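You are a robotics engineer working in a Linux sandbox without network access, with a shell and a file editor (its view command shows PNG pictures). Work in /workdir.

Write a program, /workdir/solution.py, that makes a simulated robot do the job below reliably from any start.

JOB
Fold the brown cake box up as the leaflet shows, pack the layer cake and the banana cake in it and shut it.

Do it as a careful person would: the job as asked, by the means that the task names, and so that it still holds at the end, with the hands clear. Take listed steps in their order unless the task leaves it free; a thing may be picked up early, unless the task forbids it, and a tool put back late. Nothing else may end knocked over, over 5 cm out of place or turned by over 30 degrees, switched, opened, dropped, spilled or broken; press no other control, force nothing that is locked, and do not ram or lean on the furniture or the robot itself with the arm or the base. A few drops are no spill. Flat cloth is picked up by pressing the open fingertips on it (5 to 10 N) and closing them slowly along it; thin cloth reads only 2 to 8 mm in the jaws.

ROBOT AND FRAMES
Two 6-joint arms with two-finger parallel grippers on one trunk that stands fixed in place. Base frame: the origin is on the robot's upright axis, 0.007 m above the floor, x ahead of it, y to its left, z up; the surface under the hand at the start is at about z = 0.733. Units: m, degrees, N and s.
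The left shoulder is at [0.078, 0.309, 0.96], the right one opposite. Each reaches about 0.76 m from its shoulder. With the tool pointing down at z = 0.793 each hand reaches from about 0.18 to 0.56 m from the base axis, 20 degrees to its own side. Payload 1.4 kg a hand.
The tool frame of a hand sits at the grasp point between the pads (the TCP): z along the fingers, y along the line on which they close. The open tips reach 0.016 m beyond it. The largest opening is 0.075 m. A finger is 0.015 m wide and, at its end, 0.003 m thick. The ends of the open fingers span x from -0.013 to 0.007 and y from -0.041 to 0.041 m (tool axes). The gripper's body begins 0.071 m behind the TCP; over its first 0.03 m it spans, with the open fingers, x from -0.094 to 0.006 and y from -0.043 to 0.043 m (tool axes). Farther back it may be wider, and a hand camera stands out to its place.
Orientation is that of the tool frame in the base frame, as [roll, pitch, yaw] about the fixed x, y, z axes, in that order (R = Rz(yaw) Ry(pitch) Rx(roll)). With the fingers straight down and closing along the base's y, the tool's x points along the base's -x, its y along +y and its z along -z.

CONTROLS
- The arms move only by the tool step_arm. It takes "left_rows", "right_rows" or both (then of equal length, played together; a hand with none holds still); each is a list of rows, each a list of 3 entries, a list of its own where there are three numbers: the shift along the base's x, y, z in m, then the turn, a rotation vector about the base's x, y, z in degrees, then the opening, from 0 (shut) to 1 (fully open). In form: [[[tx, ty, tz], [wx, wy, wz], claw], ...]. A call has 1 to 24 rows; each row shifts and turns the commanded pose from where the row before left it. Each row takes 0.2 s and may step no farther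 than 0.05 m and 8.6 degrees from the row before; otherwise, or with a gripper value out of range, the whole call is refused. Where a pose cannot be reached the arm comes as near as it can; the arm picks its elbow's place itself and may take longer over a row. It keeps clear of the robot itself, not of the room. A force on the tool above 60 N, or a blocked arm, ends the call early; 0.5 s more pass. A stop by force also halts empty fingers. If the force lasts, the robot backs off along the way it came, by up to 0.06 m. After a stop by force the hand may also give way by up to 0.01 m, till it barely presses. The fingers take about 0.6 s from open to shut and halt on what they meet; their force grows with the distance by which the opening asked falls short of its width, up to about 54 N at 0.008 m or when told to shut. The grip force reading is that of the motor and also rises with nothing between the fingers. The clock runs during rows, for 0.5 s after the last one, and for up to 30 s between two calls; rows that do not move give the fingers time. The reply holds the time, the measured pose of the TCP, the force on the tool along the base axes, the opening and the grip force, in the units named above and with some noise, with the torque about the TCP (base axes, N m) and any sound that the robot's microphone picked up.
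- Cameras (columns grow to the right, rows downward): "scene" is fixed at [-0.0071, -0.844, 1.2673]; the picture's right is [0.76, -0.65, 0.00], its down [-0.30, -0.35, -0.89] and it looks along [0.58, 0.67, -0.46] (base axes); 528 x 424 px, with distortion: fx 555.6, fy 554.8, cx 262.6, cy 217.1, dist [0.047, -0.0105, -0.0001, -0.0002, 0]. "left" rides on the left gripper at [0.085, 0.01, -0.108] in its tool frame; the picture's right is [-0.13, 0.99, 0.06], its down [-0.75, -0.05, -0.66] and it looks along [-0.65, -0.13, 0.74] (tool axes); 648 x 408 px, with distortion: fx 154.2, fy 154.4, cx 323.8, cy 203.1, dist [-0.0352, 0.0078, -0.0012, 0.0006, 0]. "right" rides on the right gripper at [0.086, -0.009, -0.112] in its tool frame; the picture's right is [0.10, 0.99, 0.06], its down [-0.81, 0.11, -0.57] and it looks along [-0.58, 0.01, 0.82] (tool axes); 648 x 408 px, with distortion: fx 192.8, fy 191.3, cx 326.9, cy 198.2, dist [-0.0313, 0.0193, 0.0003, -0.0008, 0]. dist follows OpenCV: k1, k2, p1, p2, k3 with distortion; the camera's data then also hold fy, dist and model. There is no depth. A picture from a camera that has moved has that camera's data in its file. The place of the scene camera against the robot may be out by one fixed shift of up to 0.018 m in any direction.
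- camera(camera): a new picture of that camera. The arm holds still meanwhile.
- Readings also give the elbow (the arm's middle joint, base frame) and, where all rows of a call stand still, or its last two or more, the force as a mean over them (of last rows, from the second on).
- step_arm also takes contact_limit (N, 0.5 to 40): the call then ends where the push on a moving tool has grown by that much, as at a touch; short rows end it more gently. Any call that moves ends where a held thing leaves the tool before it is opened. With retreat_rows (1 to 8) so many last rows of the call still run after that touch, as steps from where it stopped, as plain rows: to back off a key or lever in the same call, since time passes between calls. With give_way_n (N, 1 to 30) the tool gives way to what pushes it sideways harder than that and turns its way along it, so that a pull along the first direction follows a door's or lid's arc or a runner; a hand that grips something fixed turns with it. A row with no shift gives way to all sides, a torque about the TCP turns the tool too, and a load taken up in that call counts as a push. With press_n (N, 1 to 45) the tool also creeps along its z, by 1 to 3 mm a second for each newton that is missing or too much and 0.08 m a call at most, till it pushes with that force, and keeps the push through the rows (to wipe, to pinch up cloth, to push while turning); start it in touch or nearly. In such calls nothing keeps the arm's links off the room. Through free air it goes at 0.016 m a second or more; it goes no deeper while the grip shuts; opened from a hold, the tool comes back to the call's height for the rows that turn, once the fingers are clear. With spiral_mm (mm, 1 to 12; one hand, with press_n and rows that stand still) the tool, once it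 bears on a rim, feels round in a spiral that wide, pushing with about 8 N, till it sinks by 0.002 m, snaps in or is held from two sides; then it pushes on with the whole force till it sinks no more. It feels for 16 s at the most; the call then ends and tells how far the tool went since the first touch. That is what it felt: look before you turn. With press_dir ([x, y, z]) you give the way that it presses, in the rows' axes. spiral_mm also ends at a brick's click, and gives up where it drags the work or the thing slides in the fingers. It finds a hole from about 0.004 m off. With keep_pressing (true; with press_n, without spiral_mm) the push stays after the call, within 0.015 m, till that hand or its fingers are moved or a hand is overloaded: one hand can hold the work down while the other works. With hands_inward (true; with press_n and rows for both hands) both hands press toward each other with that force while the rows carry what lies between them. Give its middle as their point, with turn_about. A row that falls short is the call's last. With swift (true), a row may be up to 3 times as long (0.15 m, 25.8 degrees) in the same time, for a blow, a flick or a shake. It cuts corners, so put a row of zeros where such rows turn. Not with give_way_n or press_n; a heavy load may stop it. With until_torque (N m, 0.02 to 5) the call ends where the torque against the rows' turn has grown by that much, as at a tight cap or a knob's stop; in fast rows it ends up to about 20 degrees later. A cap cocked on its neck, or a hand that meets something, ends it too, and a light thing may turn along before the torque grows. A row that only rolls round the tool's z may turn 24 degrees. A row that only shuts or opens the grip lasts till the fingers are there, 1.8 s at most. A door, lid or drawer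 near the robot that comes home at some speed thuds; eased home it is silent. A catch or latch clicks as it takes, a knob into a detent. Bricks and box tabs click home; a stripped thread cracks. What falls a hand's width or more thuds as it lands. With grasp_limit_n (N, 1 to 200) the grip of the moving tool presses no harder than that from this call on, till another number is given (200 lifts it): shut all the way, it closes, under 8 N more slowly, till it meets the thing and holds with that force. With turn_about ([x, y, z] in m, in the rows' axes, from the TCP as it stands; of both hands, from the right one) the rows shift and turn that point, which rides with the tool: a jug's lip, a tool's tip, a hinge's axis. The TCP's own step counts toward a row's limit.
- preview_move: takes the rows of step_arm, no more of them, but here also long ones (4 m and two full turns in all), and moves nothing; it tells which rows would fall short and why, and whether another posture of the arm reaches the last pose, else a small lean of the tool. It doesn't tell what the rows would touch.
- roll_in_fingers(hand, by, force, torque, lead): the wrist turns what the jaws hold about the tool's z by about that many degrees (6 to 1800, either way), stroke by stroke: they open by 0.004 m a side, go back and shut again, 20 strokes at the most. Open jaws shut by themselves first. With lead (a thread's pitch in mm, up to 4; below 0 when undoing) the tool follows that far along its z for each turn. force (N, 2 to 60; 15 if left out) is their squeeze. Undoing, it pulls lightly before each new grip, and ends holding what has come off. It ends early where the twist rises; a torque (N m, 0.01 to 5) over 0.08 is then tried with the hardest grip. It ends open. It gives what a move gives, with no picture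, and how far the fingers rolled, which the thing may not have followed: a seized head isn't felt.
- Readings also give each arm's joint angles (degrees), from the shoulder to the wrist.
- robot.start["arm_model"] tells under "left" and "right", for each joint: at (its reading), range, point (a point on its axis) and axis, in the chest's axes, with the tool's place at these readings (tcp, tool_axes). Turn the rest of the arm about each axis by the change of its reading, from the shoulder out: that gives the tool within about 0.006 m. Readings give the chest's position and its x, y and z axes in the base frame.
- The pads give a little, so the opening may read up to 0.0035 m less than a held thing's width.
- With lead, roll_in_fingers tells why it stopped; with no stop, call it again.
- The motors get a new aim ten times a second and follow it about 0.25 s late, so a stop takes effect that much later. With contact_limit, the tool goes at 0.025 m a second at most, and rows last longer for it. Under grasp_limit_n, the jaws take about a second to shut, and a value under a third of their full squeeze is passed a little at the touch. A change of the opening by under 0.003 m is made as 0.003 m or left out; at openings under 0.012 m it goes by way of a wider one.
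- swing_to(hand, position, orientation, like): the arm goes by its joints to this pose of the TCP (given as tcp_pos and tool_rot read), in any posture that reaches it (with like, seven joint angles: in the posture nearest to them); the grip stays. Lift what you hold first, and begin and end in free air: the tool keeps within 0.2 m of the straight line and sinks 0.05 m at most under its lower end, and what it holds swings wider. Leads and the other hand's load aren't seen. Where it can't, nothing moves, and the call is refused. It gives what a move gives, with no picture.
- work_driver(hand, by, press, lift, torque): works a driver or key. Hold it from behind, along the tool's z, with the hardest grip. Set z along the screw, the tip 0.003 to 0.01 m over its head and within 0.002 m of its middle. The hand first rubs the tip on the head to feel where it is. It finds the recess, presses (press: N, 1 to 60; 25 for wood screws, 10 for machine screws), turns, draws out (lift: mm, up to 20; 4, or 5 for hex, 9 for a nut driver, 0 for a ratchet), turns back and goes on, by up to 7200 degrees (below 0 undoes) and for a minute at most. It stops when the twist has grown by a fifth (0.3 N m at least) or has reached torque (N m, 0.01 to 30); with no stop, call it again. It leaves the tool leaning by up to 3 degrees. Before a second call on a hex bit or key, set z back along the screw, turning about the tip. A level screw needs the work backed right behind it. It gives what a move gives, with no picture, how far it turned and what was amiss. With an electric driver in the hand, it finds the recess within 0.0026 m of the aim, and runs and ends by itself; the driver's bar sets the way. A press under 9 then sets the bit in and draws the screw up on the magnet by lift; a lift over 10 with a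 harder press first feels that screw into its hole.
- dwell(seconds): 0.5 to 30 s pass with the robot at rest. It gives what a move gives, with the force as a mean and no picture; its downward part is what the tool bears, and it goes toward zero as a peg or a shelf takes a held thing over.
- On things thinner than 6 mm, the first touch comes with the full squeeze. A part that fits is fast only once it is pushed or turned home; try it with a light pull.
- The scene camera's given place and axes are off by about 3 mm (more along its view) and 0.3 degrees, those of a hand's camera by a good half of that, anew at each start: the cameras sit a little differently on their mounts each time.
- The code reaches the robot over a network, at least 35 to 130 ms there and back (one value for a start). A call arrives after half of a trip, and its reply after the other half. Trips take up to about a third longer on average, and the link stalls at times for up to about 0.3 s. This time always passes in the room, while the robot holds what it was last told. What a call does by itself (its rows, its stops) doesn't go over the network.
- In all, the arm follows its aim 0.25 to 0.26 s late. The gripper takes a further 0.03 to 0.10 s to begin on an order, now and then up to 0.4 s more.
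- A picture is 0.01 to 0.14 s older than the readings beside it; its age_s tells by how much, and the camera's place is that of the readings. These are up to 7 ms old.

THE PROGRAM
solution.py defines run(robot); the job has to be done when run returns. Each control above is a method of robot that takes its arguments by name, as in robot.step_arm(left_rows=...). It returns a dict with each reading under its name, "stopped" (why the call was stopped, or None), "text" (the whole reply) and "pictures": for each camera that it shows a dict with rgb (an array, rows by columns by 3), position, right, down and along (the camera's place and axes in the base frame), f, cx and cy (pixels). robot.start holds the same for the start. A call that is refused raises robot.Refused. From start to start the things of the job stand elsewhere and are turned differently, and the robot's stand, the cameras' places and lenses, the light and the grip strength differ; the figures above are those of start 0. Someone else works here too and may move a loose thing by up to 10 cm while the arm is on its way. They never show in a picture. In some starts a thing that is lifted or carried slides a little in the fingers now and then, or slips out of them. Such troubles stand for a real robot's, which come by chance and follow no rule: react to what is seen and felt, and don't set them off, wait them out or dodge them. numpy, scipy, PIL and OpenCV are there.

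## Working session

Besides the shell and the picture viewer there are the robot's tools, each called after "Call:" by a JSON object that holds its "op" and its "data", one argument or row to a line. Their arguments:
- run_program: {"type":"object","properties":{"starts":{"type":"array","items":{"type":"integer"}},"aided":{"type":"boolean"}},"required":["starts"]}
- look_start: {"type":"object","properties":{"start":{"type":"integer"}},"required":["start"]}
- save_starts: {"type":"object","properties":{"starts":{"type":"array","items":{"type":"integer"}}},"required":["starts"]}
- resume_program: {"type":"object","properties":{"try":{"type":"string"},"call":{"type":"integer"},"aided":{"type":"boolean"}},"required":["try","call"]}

Start 0 reads:
time_s: 0.0
left_tcp_pos: [0.2783, 0.4392, 0.9891]
left_tool_rot: [179.3, 0.2, -179.8]
left_wrist_force: [0.8, -0.1, 0.7]
left_wrist_torque: [0.03, 0.01, 0.0]
left_grip_width: 0.0749
left_grip_force: 0.0
left_joint angles: [-27.7, 4.9, 0.0, 97.3, 77.2, 90.5, -27.5]
left_elbow: [0.098, 0.32, 1.223]
right_tcp_pos: [0.3305, -0.2165, 0.9444]
right_tool_rot: [179.5, 0.2, -180.0]
right_wrist_force: [-0.1, -0.2, -0.4]
right_wrist_torque: [-0.02, 0.01, 0.05]
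right_grip_width: 0.0749
right_grip_force: 0.0
right_joint angles: [14.7, 11.9, 0.0, 99.5, 68.3, 89.6, 14.7]
right_elbow: [0.1321, -0.2812, 1.218]
chest position: [0.0, 0.0001, 0.9599]
chest axes: [[1.0, -0.0001, 0.0], [0.0001, 1.0, 0.0], [0.0, 0.0, 1.0]]
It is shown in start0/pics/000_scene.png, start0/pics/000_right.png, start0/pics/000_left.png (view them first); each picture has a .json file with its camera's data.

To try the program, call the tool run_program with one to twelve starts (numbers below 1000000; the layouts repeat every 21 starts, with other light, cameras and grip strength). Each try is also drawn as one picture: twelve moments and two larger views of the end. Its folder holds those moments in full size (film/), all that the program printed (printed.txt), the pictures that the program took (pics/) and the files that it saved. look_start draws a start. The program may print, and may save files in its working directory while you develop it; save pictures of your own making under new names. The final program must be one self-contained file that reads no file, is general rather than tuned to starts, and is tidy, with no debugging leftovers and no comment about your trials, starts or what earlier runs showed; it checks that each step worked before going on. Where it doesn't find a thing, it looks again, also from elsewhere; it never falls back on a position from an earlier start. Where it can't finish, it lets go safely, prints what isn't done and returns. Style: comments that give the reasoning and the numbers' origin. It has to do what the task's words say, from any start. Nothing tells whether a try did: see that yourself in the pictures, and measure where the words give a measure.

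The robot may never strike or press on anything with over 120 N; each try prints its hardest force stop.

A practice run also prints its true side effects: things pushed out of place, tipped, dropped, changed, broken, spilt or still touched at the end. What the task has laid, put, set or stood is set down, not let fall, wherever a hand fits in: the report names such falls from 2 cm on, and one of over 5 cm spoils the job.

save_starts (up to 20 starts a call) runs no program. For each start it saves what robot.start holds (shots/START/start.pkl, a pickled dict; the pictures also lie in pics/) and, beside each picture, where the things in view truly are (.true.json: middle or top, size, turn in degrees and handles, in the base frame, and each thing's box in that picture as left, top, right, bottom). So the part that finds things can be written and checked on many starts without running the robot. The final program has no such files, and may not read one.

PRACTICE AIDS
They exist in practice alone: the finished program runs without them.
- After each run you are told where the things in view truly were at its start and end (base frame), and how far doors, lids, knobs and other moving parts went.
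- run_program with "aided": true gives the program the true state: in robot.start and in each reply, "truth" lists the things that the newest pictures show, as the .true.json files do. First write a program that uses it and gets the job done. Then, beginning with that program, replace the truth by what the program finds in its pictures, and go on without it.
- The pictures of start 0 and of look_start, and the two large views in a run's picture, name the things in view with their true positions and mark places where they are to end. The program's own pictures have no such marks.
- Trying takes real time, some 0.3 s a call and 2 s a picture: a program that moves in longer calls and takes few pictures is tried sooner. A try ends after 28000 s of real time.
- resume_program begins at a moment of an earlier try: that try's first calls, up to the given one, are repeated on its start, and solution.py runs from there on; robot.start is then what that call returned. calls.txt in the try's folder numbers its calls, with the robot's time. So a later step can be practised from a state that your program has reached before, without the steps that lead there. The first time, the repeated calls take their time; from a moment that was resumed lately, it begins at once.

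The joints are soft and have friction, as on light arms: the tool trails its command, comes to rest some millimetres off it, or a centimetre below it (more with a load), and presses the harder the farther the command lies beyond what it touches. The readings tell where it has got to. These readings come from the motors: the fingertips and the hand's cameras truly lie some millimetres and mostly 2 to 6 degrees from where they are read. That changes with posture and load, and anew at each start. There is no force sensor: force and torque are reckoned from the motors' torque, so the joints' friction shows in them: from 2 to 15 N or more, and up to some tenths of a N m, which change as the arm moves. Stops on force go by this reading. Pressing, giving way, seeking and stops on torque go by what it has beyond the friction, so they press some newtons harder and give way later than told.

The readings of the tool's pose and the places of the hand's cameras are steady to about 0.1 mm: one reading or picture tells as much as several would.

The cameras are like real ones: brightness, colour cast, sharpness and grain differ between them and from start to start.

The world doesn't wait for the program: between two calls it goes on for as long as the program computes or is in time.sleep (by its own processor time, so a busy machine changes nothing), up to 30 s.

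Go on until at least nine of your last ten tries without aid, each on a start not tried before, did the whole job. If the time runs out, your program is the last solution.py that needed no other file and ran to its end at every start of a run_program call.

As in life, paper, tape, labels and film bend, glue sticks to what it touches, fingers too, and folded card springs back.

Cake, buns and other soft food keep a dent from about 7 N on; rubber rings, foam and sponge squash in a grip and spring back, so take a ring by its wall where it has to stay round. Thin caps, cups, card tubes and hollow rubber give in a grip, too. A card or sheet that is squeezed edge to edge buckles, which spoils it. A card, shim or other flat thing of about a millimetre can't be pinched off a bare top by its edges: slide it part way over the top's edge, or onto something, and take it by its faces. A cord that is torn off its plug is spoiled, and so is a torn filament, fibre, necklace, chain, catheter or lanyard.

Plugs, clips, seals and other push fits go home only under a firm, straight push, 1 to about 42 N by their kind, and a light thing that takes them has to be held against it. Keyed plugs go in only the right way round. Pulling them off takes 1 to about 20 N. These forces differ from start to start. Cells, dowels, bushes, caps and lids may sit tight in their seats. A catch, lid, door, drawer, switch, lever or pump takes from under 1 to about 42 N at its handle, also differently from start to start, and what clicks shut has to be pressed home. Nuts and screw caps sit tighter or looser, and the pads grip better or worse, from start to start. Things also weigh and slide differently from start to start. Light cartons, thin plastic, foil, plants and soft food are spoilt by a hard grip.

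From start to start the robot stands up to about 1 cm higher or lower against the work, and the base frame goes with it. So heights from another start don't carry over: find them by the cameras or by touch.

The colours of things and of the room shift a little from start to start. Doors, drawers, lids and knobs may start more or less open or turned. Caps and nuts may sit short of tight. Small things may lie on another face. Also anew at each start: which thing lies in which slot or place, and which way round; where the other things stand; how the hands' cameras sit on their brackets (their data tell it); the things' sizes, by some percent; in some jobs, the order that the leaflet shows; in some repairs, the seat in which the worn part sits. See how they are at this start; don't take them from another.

```bash
cd /workdir; ls -laR . | head -50; cat start0/pics/*.json; nproc; free -g; python3 -c "import cv2, scipy, numpy; print(cv2.__version__, scipy.__version__, numpy.__version__)"
```

```text
.:
total 16
drwxr-xr-x  4 agent agent 4096 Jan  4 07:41 .
drwxr-xr-x 22 root  root  4096 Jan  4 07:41 ..
drwxr-xr-x  2 agent agent 4096 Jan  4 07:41 pics
drwxr-xr-x  3 agent agent 4096 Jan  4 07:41 start0

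./pics:
total 8
drwxr-xr-x 2 agent agent 4096 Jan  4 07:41 .
drwxr-xr-x 4 agent agent 4096 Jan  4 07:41 ..

./start0:
total 12
drwxr-xr-x 3 agent agent 4096 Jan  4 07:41 .
drwxr-xr-x 4 agent agent 4096 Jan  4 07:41 ..
drwxr-xr-x 2 agent agent 4096 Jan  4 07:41 pics

./start0/pics:
total 1212
drwxr-xr-x 2 agent agent   4096 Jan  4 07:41 .
drwxr-xr-x 3 agent agent   4096 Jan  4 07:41 ..
-rw-r--r-- 1 agent agent    279 Jan  1  1970 000_left.json
-rw-r--r-- 1 agent agent 428254 Jan  1  1970 000_left.png
-rw-r--r-- 1 agent agent    278 Jan  1  1970 000_right.json
-rw-r--r-- 1 agent agent 407302 Jan  1  1970 000_right.png
-rw-r--r-- 1 agent agent    277 Jan  1  1970 000_scene.json
-rw-r--r-- 1 agent agent 376919 Jan  1  1970 000_scene.png
{"position": [0.1932, 0.4488, 1.0977], "right": [0.1229, 0.9912, -0.0494], "down": [0.7431, -0.0589, 0.6666], "along": [0.6578, -0.1186, -0.7438], "f": 154.2, "cx": 323.8, "cy": 203.1, "fy": 154.4, "dist": [-0.0352, 0.0078, -0.0012, 0.0006, 0], "model": "radial", "age_s": 0.034}{"position": [0.2434, -0.2266, 1.0562], "right": [-0.0982, 0.9939, -0.0503], "down": [0.8099, 0.1091, 0.5764], "along": [0.5783, 0.0158, -0.8156], "f": 192.8, "cx": 326.9, "cy": 198.2, "fy": 191.3, "dist": [-0.0313, 0.0193, 0.0003, -0.0008, 0], "model": "radial", "age_s": 0.03}{"position": [-0.0071, -0.844, 1.2673], "right": [0.7603, -0.6496, 0.0], "down": [-0.2996, -0.3507, -0.8873], "along": [0.5763, 0.6746, -0.4612], "f": 555.6, "cx": 262.6, "cy": 217.1, "fy": 554.8, "dist": [0.047, -0.0105, -0.0001, -0.0002, 0], "model": "radial", "age_s": 0.04}2
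               total        used        free      shared  buff/cache   available
Mem:               3           0           3           0           0           3
Swap:              0           0           0
4.12.0 1.16.1 2.3.5
```

View /workdir/start0/pics/000_scene.png

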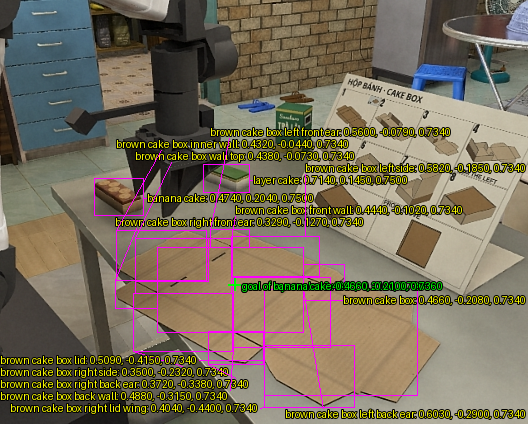

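View /workdir/start0/pics/000_right.png

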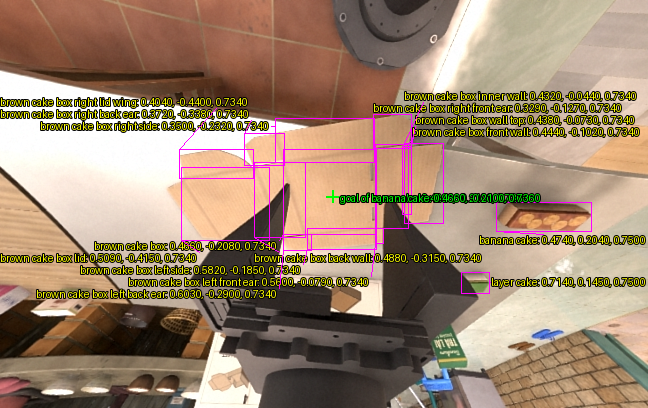

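View /workdir/start0/pics/000_left.png

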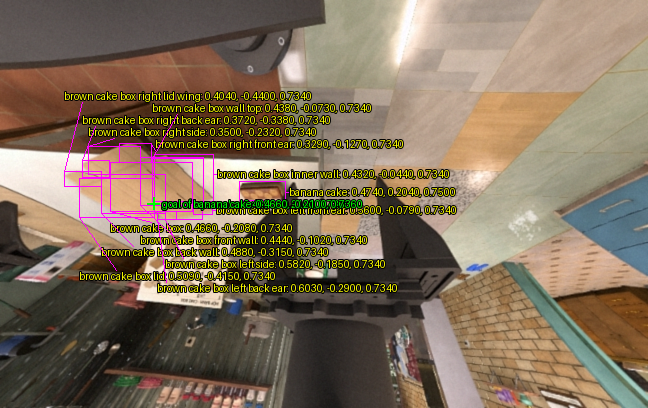

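Call:
{"op": "save_starts", "data": {
  "starts": [0,1,2,3,4,5,6,7,8,9,10,11,12,13,14,15,16,17,18,19]
}}

```text
shots/0: start.pkl, pics/000_scene.true.json, pics/000_right.true.json, pics/000_left.true.json
shots/1: start.pkl, pics/000_scene.true.json, pics/000_right.true.json, pics/000_left.true.json
shots/2: start.pkl, pics/000_scene.true.json, pics/000_right.true.json, pics/000_left.true.json
shots/3: start.pkl, pics/000_scene.true.json, pics/000_right.true.json, pics/000_left.true.json
shots/4: start.pkl, pics/000_scene.true.json, pics/000_right.true.json, pics/000_left.true.json
shots/5: start.pkl, pics/000_scene.true.json, pics/000_right.true.json, pics/000_left.true.json
shots/6: start.pkl, pics/000_scene.true.json, pics/000_right.true.json, pics/000_left.true.json
shots/7: start.pkl, pics/000_scene.true.json, pics/000_right.true.json, pics/000_left.true.json
shots/8: start.pkl, pics/000_scene.true.json, pics/000_right.true.json, pics/000_left.true.json
shots/9: start.pkl, pics/000_scene.true.json, pics/000_right.true.json, pics/000_left.true.json
shots/10: start.pkl, pics/000_scene.true.json, pics/000_right.true.json, pics/000_left.true.json
shots/11: start.pkl, pics/000_scene.true.json, pics/000_right.true.json, pics/000_left.true.json
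shots/12: start.pkl, pics/000_scene.true.json, pics/000_right.true.json, pics/000_left.true.json
shots/13: start.pkl, pics/000_scene.true.json, pics/000_right.true.json, pics/000_left.true.json
shots/14: start.pkl, pics/000_scene.true.json, pics/000_right.true.json, pics/000_left.true.json
shots/15: start.pkl, pics/000_scene.true.json, pics/000_right.true.json, pics/000_left.true.json
shots/16: start.pkl, pics/000_scene.true.json, pics/000_right.true.json, pics/000_left.true.json
shots/17: start.pkl, pics/000_scene.true.json, pics/000_right.true.json, pics/000_left.true.json
shots/18: start.pkl, pics/000_scene.true.json, pics/000_right.true.json, pics/000_left.true.json
shots/19: start.pkl, pics/000_scene.true.json, pics/000_right.true.json, pics/000_left.true.json
```

```bash
cd /workdir; ls shots/0 shots/0/pics; python3 -c "
import json,pickle
d=json.load(open('shots/0/pics/000_scene.true.json'))
print(type(d))
if isinstance(d,dict):
  for k,v in d.items():
    if isinstance(v,list):
      for x in v: print(k,x)
    else: print(k,v)
else:
  for x in d: print(x)
s=pickle.load(open('shots/0/start.pkl','rb'))
for k,v in s.items():
    if k!='pictures': print(k,v)
print({k:(v if k!='rgb' else v.shape) for k,v in s['pictures']['scene'].items()})
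"
python3 -c "
from PIL import Image
im=Image.open('/workdir/shots/0/pics/000_scene.png'); im.resize((1584,1272),Image.LANCZOS).save('/tmp/a.png')
im.crop((310,60,528,300)).resize((1308,1440),Image.BICUBIC).save('/tmp/b.png')
"
```

```text
shots/0:
pics
start.pkl

shots/0/pics:
000_left.json
000_left.png
000_left.true.json
000_right.json
000_right.png
000_right.true.json
000_scene.json
000_scene.png
000_scene.true.json
<class 'dict'>
time_s 0.0
things {'name': 'brown cake box', 'centre': [0.466, -0.208, 0.734], 'size': [0.183, 0.163, 0.003], 'yaw': -168.0, 'tilt': 0, 'foot_top_z': [0.733, 0.736], 'box': [157, 247, 303, 332]}
things {'name': 'layer cake', 'centre': [0.714, 0.145, 0.75], 'size': [0.128, 0.047, 0.033], 'yaw': 99.0, 'tilt': 0, 'foot_top_z': [0.733, 0.766], 'box': [203, 164, 249, 192]}
things {'name': 'brown cake box inside', 'top': [0.466, -0.21, 0.736], 'size': [0.156, 0.126], 'yaw': -168.0}
things {'name': 'banana cake', 'centre': [0.474, 0.204, 0.75], 'size': [0.128, 0.047, 0.033], 'yaw': 91.0, 'tilt': 0, 'foot_top_z': [0.733, 0.766], 'box': [94, 178, 143, 215]}
things {'name': 'brown cake box right side', 'centre': [0.35, -0.232, 0.734], 'moves': 'turns', 'axis': [-0.2, 0.98, 0.0], 'pivot': [0.377, -0.227, 0.734], 'now': 0.0, 'shut_open': [90.0, 0.0], 'box': [133, 293, 232, 351]}
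things {'name': 'brown cake box right front ear', 'centre': [0.329, -0.127, 0.734], 'handles': [[0.329, -0.104, 0.734]], 'moves': 'turns', 'axis': [0.98, 0.2, 0.0], 'pivot': [0.334, -0.156, 0.734], 'now': -0.0, 'shut_open': [90.0, 0.0], 'box': [115, 280, 157, 308]}
things {'name': 'brown cake box right back ear', 'centre': [0.372, -0.338, 0.734], 'handles': [[0.381, -0.359, 0.734]], 'moves': 'turns', 'axis': [-0.98, -0.2, 0.0], 'pivot': [0.366, -0.309, 0.734], 'now': 0.0, 'shut_open': [90.0, 0.0], 'box': [208, 331, 263, 364]}
things {'name': 'brown cake box front wall', 'centre': [0.444, -0.102, 0.734], 'moves': 'turns', 'axis': [0.98, 0.2, 0.0], 'pivot': [0.45, -0.129, 0.734], 'now': -0.0, 'shut_open': [90.0, 0.0], 'box': [135, 238, 231, 293]}
things {'name': 'brown cake box wall top', 'centre': [0.438, -0.073, 0.734], 'moves': 'turns', 'axis': [0.98, 0.2, 0.0], 'pivot': [0.439, -0.077, 0.734], 'now': -0.0, 'shut_open': [90.0, 0.0], 'box': [135, 238, 208, 281]}
things {'name': 'brown cake box back wall', 'centre': [0.488, -0.315, 0.734], 'moves': 'turns', 'axis': [-0.98, -0.2, 0.0], 'pivot': [0.483, -0.288, 0.734], 'now': -0.0, 'shut_open': [90.0, 0.0], 'box': [233, 277, 330, 347]}
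things {'name': 'brown cake box inner wall', 'centre': [0.432, -0.044, 0.734], 'handles': [[0.429, -0.027, 0.734]], 'moves': 'turns', 'axis': [0.98, 0.2, 0.0], 'pivot': [0.438, -0.07, 0.734], 'now': -0.0, 'shut_open': [90.0, 0.0], 'box': [116, 230, 206, 280]}
things {'name': 'brown cake box right lid wing', 'centre': [0.404, -0.44, 0.734], 'handles': [[0.39, -0.456, 0.734]], 'moves': 'turns', 'axis': [-0.2, 0.98, 0.0], 'pivot': [0.423, -0.433, 0.734], 'now': 0.0, 'shut_open': [90.0, 0.0], 'box': [264, 345, 354, 407]}
things {'name': 'brown cake box left side', 'centre': [0.582, -0.185, 0.734], 'moves': 'turns', 'axis': [0.2, -0.98, 0.0], 'pivot': [0.556, -0.19, 0.734], 'now': 0.0, 'shut_open': [90.0, 0.0], 'box': [232, 236, 319, 276]}
things {'name': 'brown cake box lid', 'centre': [0.509, -0.415, 0.734], 'moves': 'turns', 'axis': [-0.98, -0.2, 0.0], 'pivot': [0.493, -0.34, 0.734], 'now': 0.0, 'shut_open': [90.0, 0.0], 'box': [264, 289, 417, 395]}
things {'name': 'brown cake box left front ear', 'centre': [0.56, -0.079, 0.734], 'handles': [[0.545, -0.059, 0.734]], 'moves': 'turns', 'axis': [0.98, 0.2, 0.0], 'pivot': [0.567, -0.108, 0.734], 'now': -0.0, 'shut_open': [90.0, 0.0], 'box': [210, 229, 249, 247]}
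things {'name': 'brown cake box left back ear', 'centre': [0.603, -0.29, 0.734], 'handles': [[0.598, -0.314, 0.734]], 'moves': 'turns', 'axis': [-0.98, -0.2, 0.0], 'pivot': [0.598, -0.261, 0.734], 'now': 0.0, 'shut_open': [90.0, 0.0], 'box': [303, 264, 344, 289]}
stopped None
text time_s: 0.0
left_tcp_pos: [0.2783, 0.4392, 0.9891]
left_tool_rot: [179.3, 0.2, -179.8]
left_wrist_force: [0.8, -0.1, 0.7]
left_wrist_torque: [0.03, 0.01, 0.0]
left_grip_width: 0.0749
left_grip_force: 0.0
left_joint angles: [-27.7, 4.9, 0.0, 97.3, 77.2, 90.5, -27.5]
left_elbow: [0.098, 0.32, 1.223]
right_tcp_pos: [0.3305, -0.2165, 0.9444]
right_tool_rot: [179.5, 0.2, -180.0]
right_wrist_force: [-0.1, -0.2, -0.4]
right_wrist_torque: [-0.02, 0.01, 0.05]
right_grip_width: 0.0749
right_grip_force: 0.0
right_joint angles: [14.7, 11.9, 0.0, 99.5, 68.3, 89.6, 14.7]
right_elbow: [0.1321, -0.2812, 1.218]
chest position: [0.0, 0.0001, 0.9599]
chest axes: [[1.0, -0.0001, 0.0], [0.0001, 1.0, 0.0], [0.0, 0.0, 1.0]]
time_s 0.0
left_tcp_pos [0.2783, 0.4392, 0.9891]
left_tool_rot [179.3, 0.2, -179.8]
left_wrist_force [0.8, -0.1, 0.7]
left_wrist_torque [0.03, 0.01, 0.0]
left_grip_width 0.0749
left_grip_force 0.0
left_joint angles [-27.7, 4.9, 0.0, 97.3, 77.2, 90.5, -27.5]
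left_elbow [0.098, 0.32, 1.223]
right_tcp_pos [0.3305, -0.2165, 0.9444]
right_tool_rot [179.5, 0.2, -180.0]
right_wrist_force [-0.1, -0.2, -0.4]
right_wrist_torque [-0.02, 0.01, 0.05]
right_grip_width 0.0749
right_grip_force 0.0
right_joint angles [14.7, 11.9, 0.0, 99.5, 68.3, 89.6, 14.7]
right_elbow [0.1321, -0.2812, 1.218]
chest position [0.0, 0.0001, 0.9599]
chest axes [[1.0, -0.0001, 0.0], [0.0001, 1.0, 0.0], [0.0, 0.0, 1.0]]
arm_model {'left': {'at': [-27.75, 4.93, 0.0, 97.34, 77.18, 90.54, -27.53], 'range': [[-148.0, 173.0], [-88.0, 118.0], [0.0, 0.0], [2.0, 175.0], [-88.0, 88.0], [2.0, 178.0], [-118.0, 118.0]], 'point': [[0.06, 0.3, -0.0409], [0.0777, 0.3093, 0.0], [0.0777, 0.3093, 0.0], [0.0978, 0.3199, 0.263], [0.321, 0.4373, 0.2696], [0.3565, 0.456, 0.196], [0.3217, 0.4381, 0.1603]], 'axis': [[0.0, 0.0, -1.0], [-0.4656, 0.885, 0.0], [0.0, 0.0, 0.0], [-0.4656, 0.885, 0.0], [-0.4656, 0.885, 0.0], [0.885, 0.4655, 0.0096], [-0.0042, -0.0128, 0.9999]], 'slides': [False, False, False, False, False, False, False], 'tcp': [0.2783, 0.4396, 0.0291], 'tool_axes': [[-1.0, -0.0037, -0.0042], [-0.0038, 0.9999, 0.0128], [0.0042, 0.0128, -0.9999]]}, 'right': {'at': [14.69, 11.87, 0.0, 99.54, 68.3, 89.57, 14.71], 'range': [[-148.0, 173.0], [-88.0, 118.0], [0.0, 0.0], [2.0, 175.0], [-88.0, 88.0], [2.0, 178.0], [-118.0, 118.0]], 'point': [[0.06, -0.3, -0.0409], [0.0793, -0.2949, 0.0], [0.0793, -0.2949, 0.0], [0.1318, -0.2811, 0.2584], [0.3737, -0.2177, 0.2248], [0.4122, -0.2076, 0.151], [0.3741, -0.2174, 0.1155]], 'axis': [[0.0, 0.0, 1.0], [-0.2536, 0.9673, 0.0], [0.0, 0.0, 0.0], [-0.2536, 0.9673, 0.0], [-0.2536, 0.9673, 0.0], [-0.9673, -0.2536, -0.005], [0.003, 0.0085, -1.0]], 'slides': [False, False, False, False, False, False, False], 'tcp': [0.3305, -0.2162, -0.0156], 'tool_axes':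 [[-1.0, 0.0002, -0.003], [0.0002, 1.0, 0.0085], [0.003, 0.0085, -1.0]]}}
{'position': array([-0.0071, -0.844 ,  1.2673]), 'right': array([ 0.7603, -0.6496,  0.    ]), 'down': array([-0.2996, -0.3507, -0.8873]), 'along': array([ 0.5763,  0.6746, -0.4612]), 'f': 555.6, 'cx': 262.6, 'cy': 217.1, 'fy': 554.8, 'dist': array([ 0.047 , -0.0105, -0.0001, -0.0002,  0.    ]), 'model': 'radial', 'age_s': 0.04, 'rgb': (424, 528, 3)}
```

View /tmp/a.png

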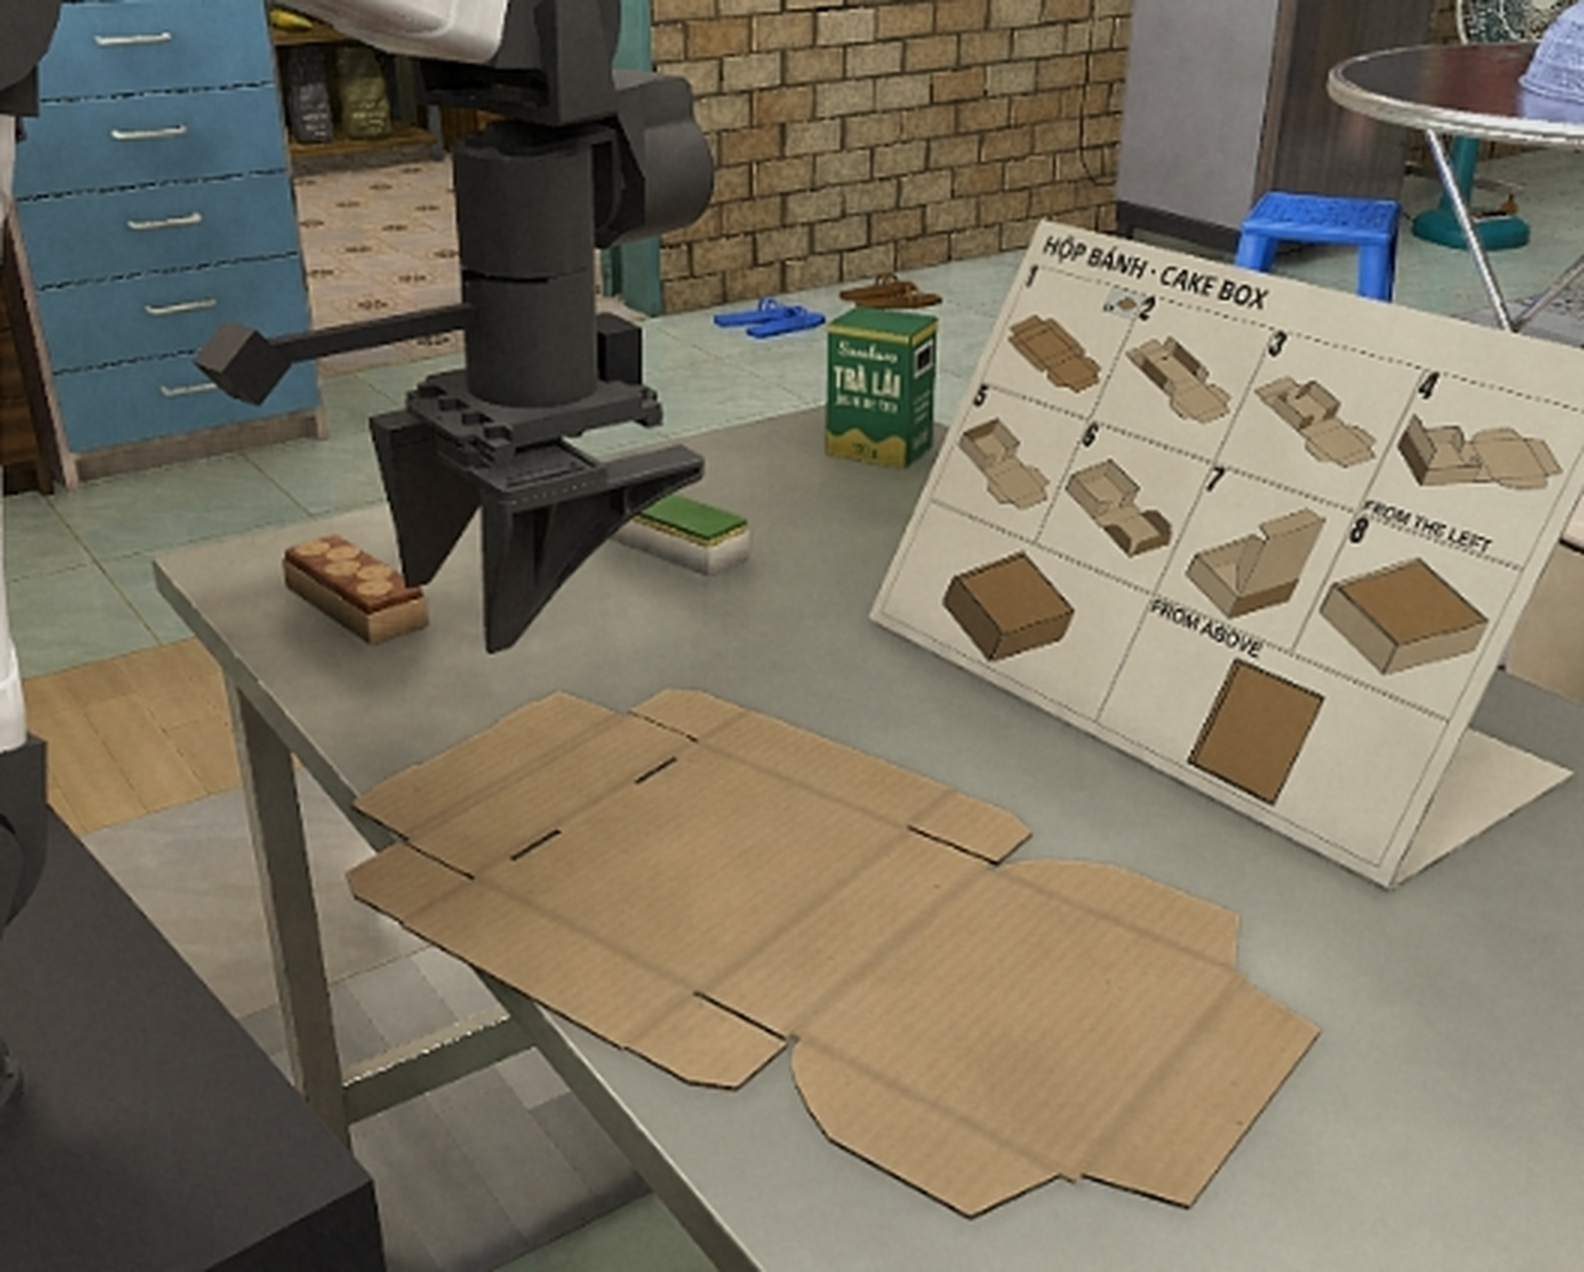

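View /tmp/b.png

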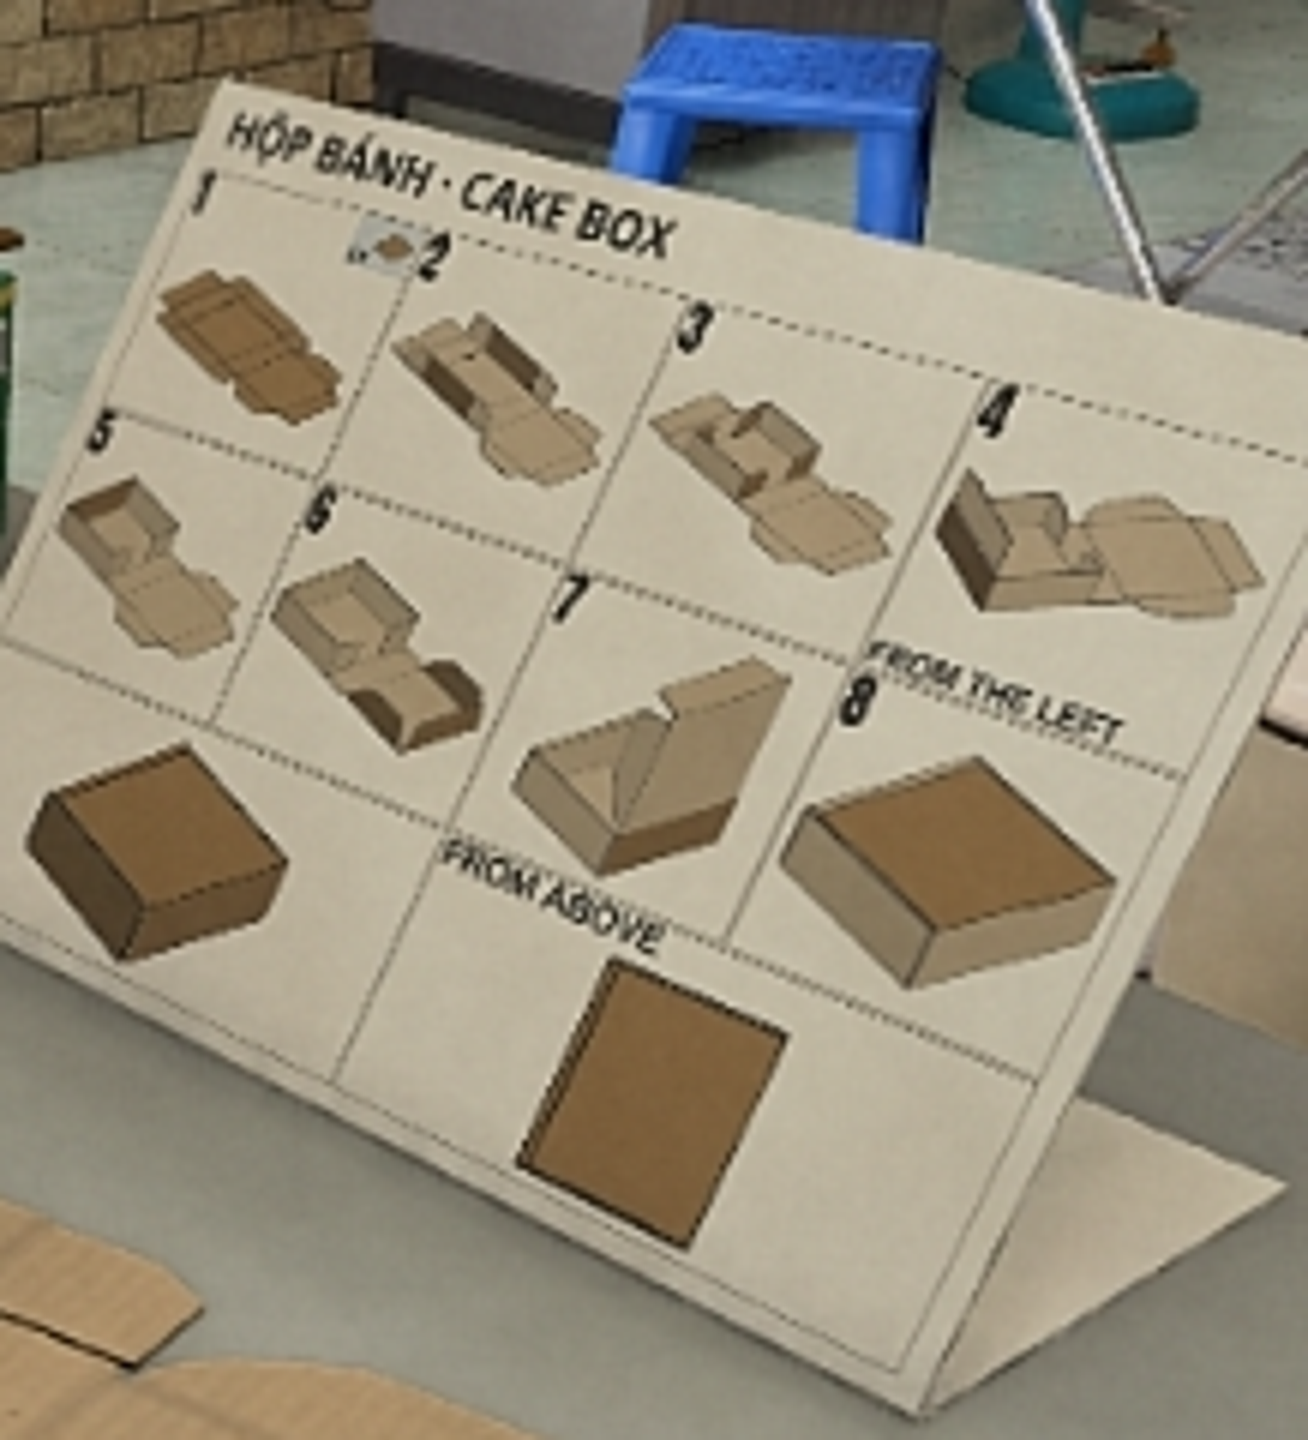

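Call:
{"op": "save_starts", "data": {
  "starts": [20,21,22,23,24,25,26,27,28,29,30,31,32,33,34,35,36,37,38,39]
}}

```text
shots/20: start.pkl, pics/000_scene.true.json, pics/000_right.true.json, pics/000_left.true.json
shots/21: start.pkl, pics/000_scene.true.json, pics/000_right.true.json, pics/000_left.true.json
shots/22: start.pkl, pics/000_scene.true.json, pics/000_right.true.json, pics/000_left.true.json
shots/23: start.pkl, pics/000_scene.true.json, pics/000_right.true.json, pics/000_left.true.json
shots/24: start.pkl, pics/000_scene.true.json, pics/000_right.true.json, pics/000_left.true.json
shots/25: start.pkl, pics/000_scene.true.json, pics/000_right.true.json, pics/000_left.true.json
shots/26: start.pkl, pics/000_scene.true.json, pics/000_right.true.json, pics/000_left.true.json
shots/27: start.pkl, pics/000_scene.true.json, pics/000_right.true.json, pics/000_left.true.json
shots/28: start.pkl, pics/000_scene.true.json, pics/000_right.true.json, pics/000_left.true.json
shots/29: start.pkl, pics/000_scene.true.json, pics/000_right.true.json, pics/000_left.true.json
shots/30: start.pkl, pics/000_scene.true.json, pics/000_right.true.json, pics/000_left.true.json
shots/31: start.pkl, pics/000_scene.true.json, pics/000_right.true.json, pics/000_left.true.json
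shots/32: start.pkl, pics/000_scene.true.json, pics/000_right.true.json, pics/000_left.true.json
shots/33: start.pkl, pics/000_scene.true.json, pics/000_right.true.json, pics/000_left.true.json
shots/34: start.pkl, pics/000_scene.true.json, pics/000_right.true.json, pics/000_left.true.json
shots/35: start.pkl, pics/000_scene.true.json, pics/000_right.true.json, pics/000_left.true.json
shots/36: start.pkl, pics/000_scene.true.json, pics/000_right.true.json, pics/000_left.true.json
shots/37: start.pkl, pics/000_scene.true.json, pics/000_right.true.json, pics/000_left.true.json
shots/38: start.pkl, pics/000_scene.true.json, pics/000_right.true.json, pics/000_left.true.json
shots/39: start.pkl, pics/000_scene.true.json, pics/000_right.true.json, pics/000_left.true.json
```

```bash
cd /workdir; python3 -c "
import json,pickle,numpy as np
from PIL import Image
for s in range(40):
    th={}
    for c in ['scene','left','right']:
        d=json.load(open(f'shots/{s}/pics/000_{c}.true.json'))
        for x in d['things']: th[x['name']]=x
    st=pickle.load(open(f'shots/{s}/start.pkl','rb'))
    b=th['brown cake box']
    o=[n for n in th if not n.startswith('brown') and n not in ('layer cake','banana cake')]
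    f=lambda n:(th[n]['centre'][:2],th[n]['yaw'],th[n]['size']) if n in th else None
    print(s,b['centre'],b['size'],b['yaw'],'L',f('layer cake'),'B',f('banana cake')[:2],o, st['pictures']['scene']['position'])
ims=[Image.open(f'shots/{s}/pics/000_scene.png') for s in range(21)]
W=Image.new('RGB',(528*4,424*3))
for i in range(12): W.paste(ims[i],(528*(i%4),424*(i//4)))
W.save('/tmp/a.png')
W=Image.new('RGB',(528*3,424*3))
for i in range(9): W.paste(ims[12+i],(528*(i%3),424*(i//3)))
W.save('/tmp/b.png')
"
```

```text
0 [0.466, -0.208, 0.734] [0.183, 0.163, 0.003] -168.0 L ([0.714, 0.145], 99.0, [0.128, 0.047, 0.033]) B ([0.474, 0.204], 91.0) [] [-0.0071 -0.844   1.2673]
1 [0.454, -0.124, 0.749] [0.183, 0.163, 0.003] -154.0 L ([0.576, 0.234], 128.0, [0.129, 0.048, 0.034]) B ([0.528, 0.094], 178.0) [] [ 0.0939 -1.2348  1.1964]
2 [0.519, -0.135, 0.742] [0.183, 0.163, 0.003] 161.0 L ([0.713, 0.225], -137.0, [0.132, 0.049, 0.031]) B ([0.48, 0.166], -134.0) [] [ 0.0361 -0.8348  1.1035]
3 [0.466, -0.052, 0.744] [0.183, 0.163, 0.003] -165.0 L ([0.653, 0.106], -157.0, [0.116, 0.043, 0.033]) B ([0.521, 0.329], -137.0) [] [ 0.4177 -0.8291  1.2907]
4 [0.497, -0.177, 0.749] [0.183, 0.163, 0.003] 174.0 L ([0.594, 0.111], -118.0, [0.121, 0.045, 0.031]) B ([0.424, 0.081], 56.0) [] [ 0.049  -0.9011  1.0481]
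5 [0.488, -0.129, 0.746] [0.183, 0.163, 0.003] 174.0 L ([0.45, 0.303], 161.0, [0.118, 0.044, 0.03]) B ([0.654, 0.12], 58.0) [] [ 0.1901 -0.8786  1.1254]
6 [0.479, -0.088, 0.739] [0.183, 0.163, 0.003] -129.0 L ([0.589, 0.227], 149.0, [0.123, 0.046, 0.033]) B ([0.517, 0.452], -24.0) [] [ 6.0000e-04 -1.5735e+00  1.2488e+00]
7 [0.389, -0.125, 0.747] [0.183, 0.163, 0.003] 179.0 L ([0.504, 0.298], 3.0, [0.126, 0.047, 0.031]) B ([0.524, 0.162], 166.0) [] [ 0.0796 -0.8766  1.2667]
8 [0.466, -0.064, 0.733] [0.183, 0.163, 0.003] -179.0 L ([0.562, 0.188], -39.0, [0.117, 0.044, 0.031]) B ([0.583, 0.315], 67.0) [] [0.3963 1.3443 1.1867]
9 [0.479, -0.159, 0.739] [0.183, 0.163, 0.003] 165.0 L ([0.627, 0.062], -44.0, [0.129, 0.048, 0.029]) B ([0.616, 0.241], 37.0) [] [-0.0036 -1.1349  1.3998]
10 [0.405, -0.258, 0.735] [0.183, 0.163, 0.003] -169.0 L ([0.583, 0.16], 40.0, [0.127, 0.047, 0.03]) B ([0.528, 0.032], -152.0) [] [-0.2287 -1.1315  1.4099]
11 [0.489, -0.079, 0.749] [0.183, 0.163, 0.003] -177.0 L ([0.625, 0.158], 174.0, [0.124, 0.046, 0.03]) B ([0.646, 0.283], -102.0) [] [0.2784 0.9157 1.2128]
12 [0.505, -0.137, 0.739] [0.183, 0.163, 0.003] 176.0 L ([0.547, 0.326], -21.0, [0.12, 0.045, 0.031]) B ([0.537, 0.208], -7.0) [] [0.3492 1.2633 1.3339]
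13 [0.477, -0.186, 0.737] [0.183, 0.163, 0.003] -158.0 L ([0.66, 0.094], -74.0, [0.124, 0.046, 0.032]) B ([0.524, 0.066], -166.0) [] [ 0.2504 -0.9979  1.0936]
14 [0.421, -0.283, 0.743] [0.183, 0.163, 0.003] 138.0 L ([0.476, -0.013], -19.0, [0.117, 0.044, 0.034]) B ([0.69, 0.215], 175.0) [] [-0.0231 -0.9447  1.0817]
15 [0.448, -0.247, 0.738] [0.183, 0.163, 0.003] 169.0 L ([0.416, 0.007], 146.0, [0.131, 0.049, 0.029]) B ([0.531, 0.154], -179.0) [] [-0.5338 -1.3241  1.5935]
16 [0.391, -0.223, 0.749] [0.183, 0.163, 0.003] 170.0 L ([0.436, 0.025], -148.0, [0.118, 0.044, 0.03]) B ([0.639, 0.1], -103.0) [] [ 0.2949 -1.0096  1.1052]
17 [0.459, -0.213, 0.735] [0.183, 0.163, 0.003] -160.0 L ([0.483, 0.11], 89.0, [0.116, 0.043, 0.029]) B ([0.686, 0.274], -34.0) [] [-0.0872 -0.7833  1.2629]
18 [0.482, -0.217, 0.748] [0.183, 0.163, 0.003] -156.0 L ([0.657, 0.047], -26.0, [0.128, 0.047, 0.031]) B ([0.5, 0.139], -86.0) [] [ 0.489  -1.0417  1.0658]
19 [0.424, -0.349, 0.748] [0.183, 0.163, 0.003] -170.0 L ([0.49, -0.06], 20.0, [0.121, 0.045, 0.033]) B ([0.473, 0.077], 67.0) [] [ 0.0322 -1.075   1.1199]
20 [0.463, -0.15, 0.733] [0.183, 0.163, 0.003] -179.0 L ([0.386, 0.078], -159.0, [0.131, 0.049, 0.03]) B ([0.63, 0.113], 172.0) [] [ 0.324  -0.9466  1.2042]
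21 [0.466, -0.208, 0.734] [0.183, 0.163, 0.003] -168.0 L ([0.714, 0.145], 99.0, [0.128, 0.047, 0.033]) B ([0.474, 0.204], 91.0) [] [-0.1093 -0.8496  1.1008]
22 [0.454, -0.124, 0.749] [0.183, 0.163, 0.003] -154.0 L ([0.576, 0.234], 128.0, [0.129, 0.048, 0.034]) B ([0.528, 0.093], 178.0) [] [-0.0308 -1.1929  1.1849]
23 [0.519, -0.135, 0.742] [0.183, 0.163, 0.003] 161.0 L ([0.713, 0.225], -137.0, [0.132, 0.049, 0.031]) B ([0.48, 0.166], -134.0) [] [0.6967 0.9414 1.0756]
24 [0.466, -0.052, 0.744] [0.183, 0.163, 0.003] -165.0 L ([0.653, 0.106], -157.0, [0.116, 0.043, 0.033]) B ([0.521, 0.329], -137.0) [] [-0.1582  0.7018  1.219 ]
25 [0.497, -0.177, 0.749] [0.183, 0.163, 0.003] 174.0 L ([0.594, 0.111], -118.0, [0.121, 0.045, 0.031]) B ([0.424, 0.081], 56.0) [] [-0.1415 -1.0954  1.3866]
26 [0.488, -0.129, 0.746] [0.183, 0.163, 0.003] 174.0 L ([0.45, 0.303], 161.0, [0.118, 0.044, 0.03]) B ([0.654, 0.12], 58.0) [] [-0.1758 -0.6481  1.1589]
27 [0.479, -0.088, 0.739] [0.183, 0.163, 0.003] -129.0 L ([0.589, 0.227], 149.0, [0.123, 0.046, 0.033]) B ([0.517, 0.452], -24.0) [] [0.0888 0.9096 1.0822]
28 [0.389, -0.125, 0.747] [0.183, 0.163, 0.003] 179.0 L ([0.504, 0.299], 3.0, [0.126, 0.047, 0.031]) B ([0.524, 0.162], 166.0) [] [ 0.0563 -0.9229  1.0636]
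29 [0.466, -0.064, 0.733] [0.183, 0.163, 0.003] -179.0 L ([0.562, 0.188], -39.0, [0.117, 0.044, 0.031]) B ([0.583, 0.315], 67.0) [] [0.4233 1.3072 1.3361]
30 [0.479, -0.159, 0.739] [0.183, 0.163, 0.003] 165.0 L ([0.627, 0.062], -44.0, [0.129, 0.048, 0.029]) B ([0.616, 0.241], 37.0) [] [ 0.0937 -0.8466  1.2329]
31 [0.405, -0.258, 0.735] [0.183, 0.163, 0.003] -169.0 L ([0.583, 0.16], 40.0, [0.127, 0.047, 0.03]) B ([0.528, 0.032], -152.0) [] [-0.0937 -0.8742  1.1729]
32 [0.489, -0.079, 0.749] [0.183, 0.163, 0.003] -177.0 L ([0.625, 0.158], 174.0, [0.124, 0.046, 0.03]) B ([0.645, 0.283], -102.0) [] [ 0.1926 -0.8188  1.1989]
33 [0.505, -0.137, 0.739] [0.183, 0.163, 0.003] 176.0 L ([0.547, 0.326], -21.0, [0.12, 0.045, 0.031]) B ([0.537, 0.208], -7.0) [] [-0.3303 -1.4949  1.3306]
34 [0.477, -0.186, 0.737] [0.183, 0.163, 0.003] -158.0 L ([0.66, 0.094], -74.0, [0.124, 0.046, 0.032]) B ([0.524, 0.066], -166.0) [] [ 0.3611 -0.9838  1.1643]
35 [0.421, -0.283, 0.743] [0.183, 0.163, 0.003] 138.0 L ([0.476, -0.013], -19.0, [0.117, 0.044, 0.034]) B ([0.69, 0.215], 175.0) [] [ 0.0067 -0.9608  1.0785]
36 [0.448, -0.247, 0.738] [0.183, 0.163, 0.003] 169.0 L ([0.416, 0.007], 146.0, [0.131, 0.049, 0.029]) B ([0.531, 0.154], -179.0) [] [-0.4374 -1.5022  1.3697]
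37 [0.391, -0.223, 0.749] [0.183, 0.163, 0.003] 170.0 L ([0.436, 0.025], -148.0, [0.118, 0.044, 0.03]) B ([0.639, 0.1], -103.0) [] [ 0.0612 -0.9555  1.073 ]
38 [0.459, -0.213, 0.735] [0.183, 0.163, 0.003] -160.0 L ([0.483, 0.11], 89.0, [0.116, 0.043, 0.029]) B ([0.686, 0.274], -34.0) [] [-0.2873 -1.5759  1.2589]
39 [0.482, -0.217, 0.748] [0.183, 0.163, 0.003] -156.0 L ([0.657, 0.047], -26.0, [0.128, 0.047, 0.031]) B ([0.5, 0.139], -86.0) [] [-0.4936 -1.376   1.5297]
```

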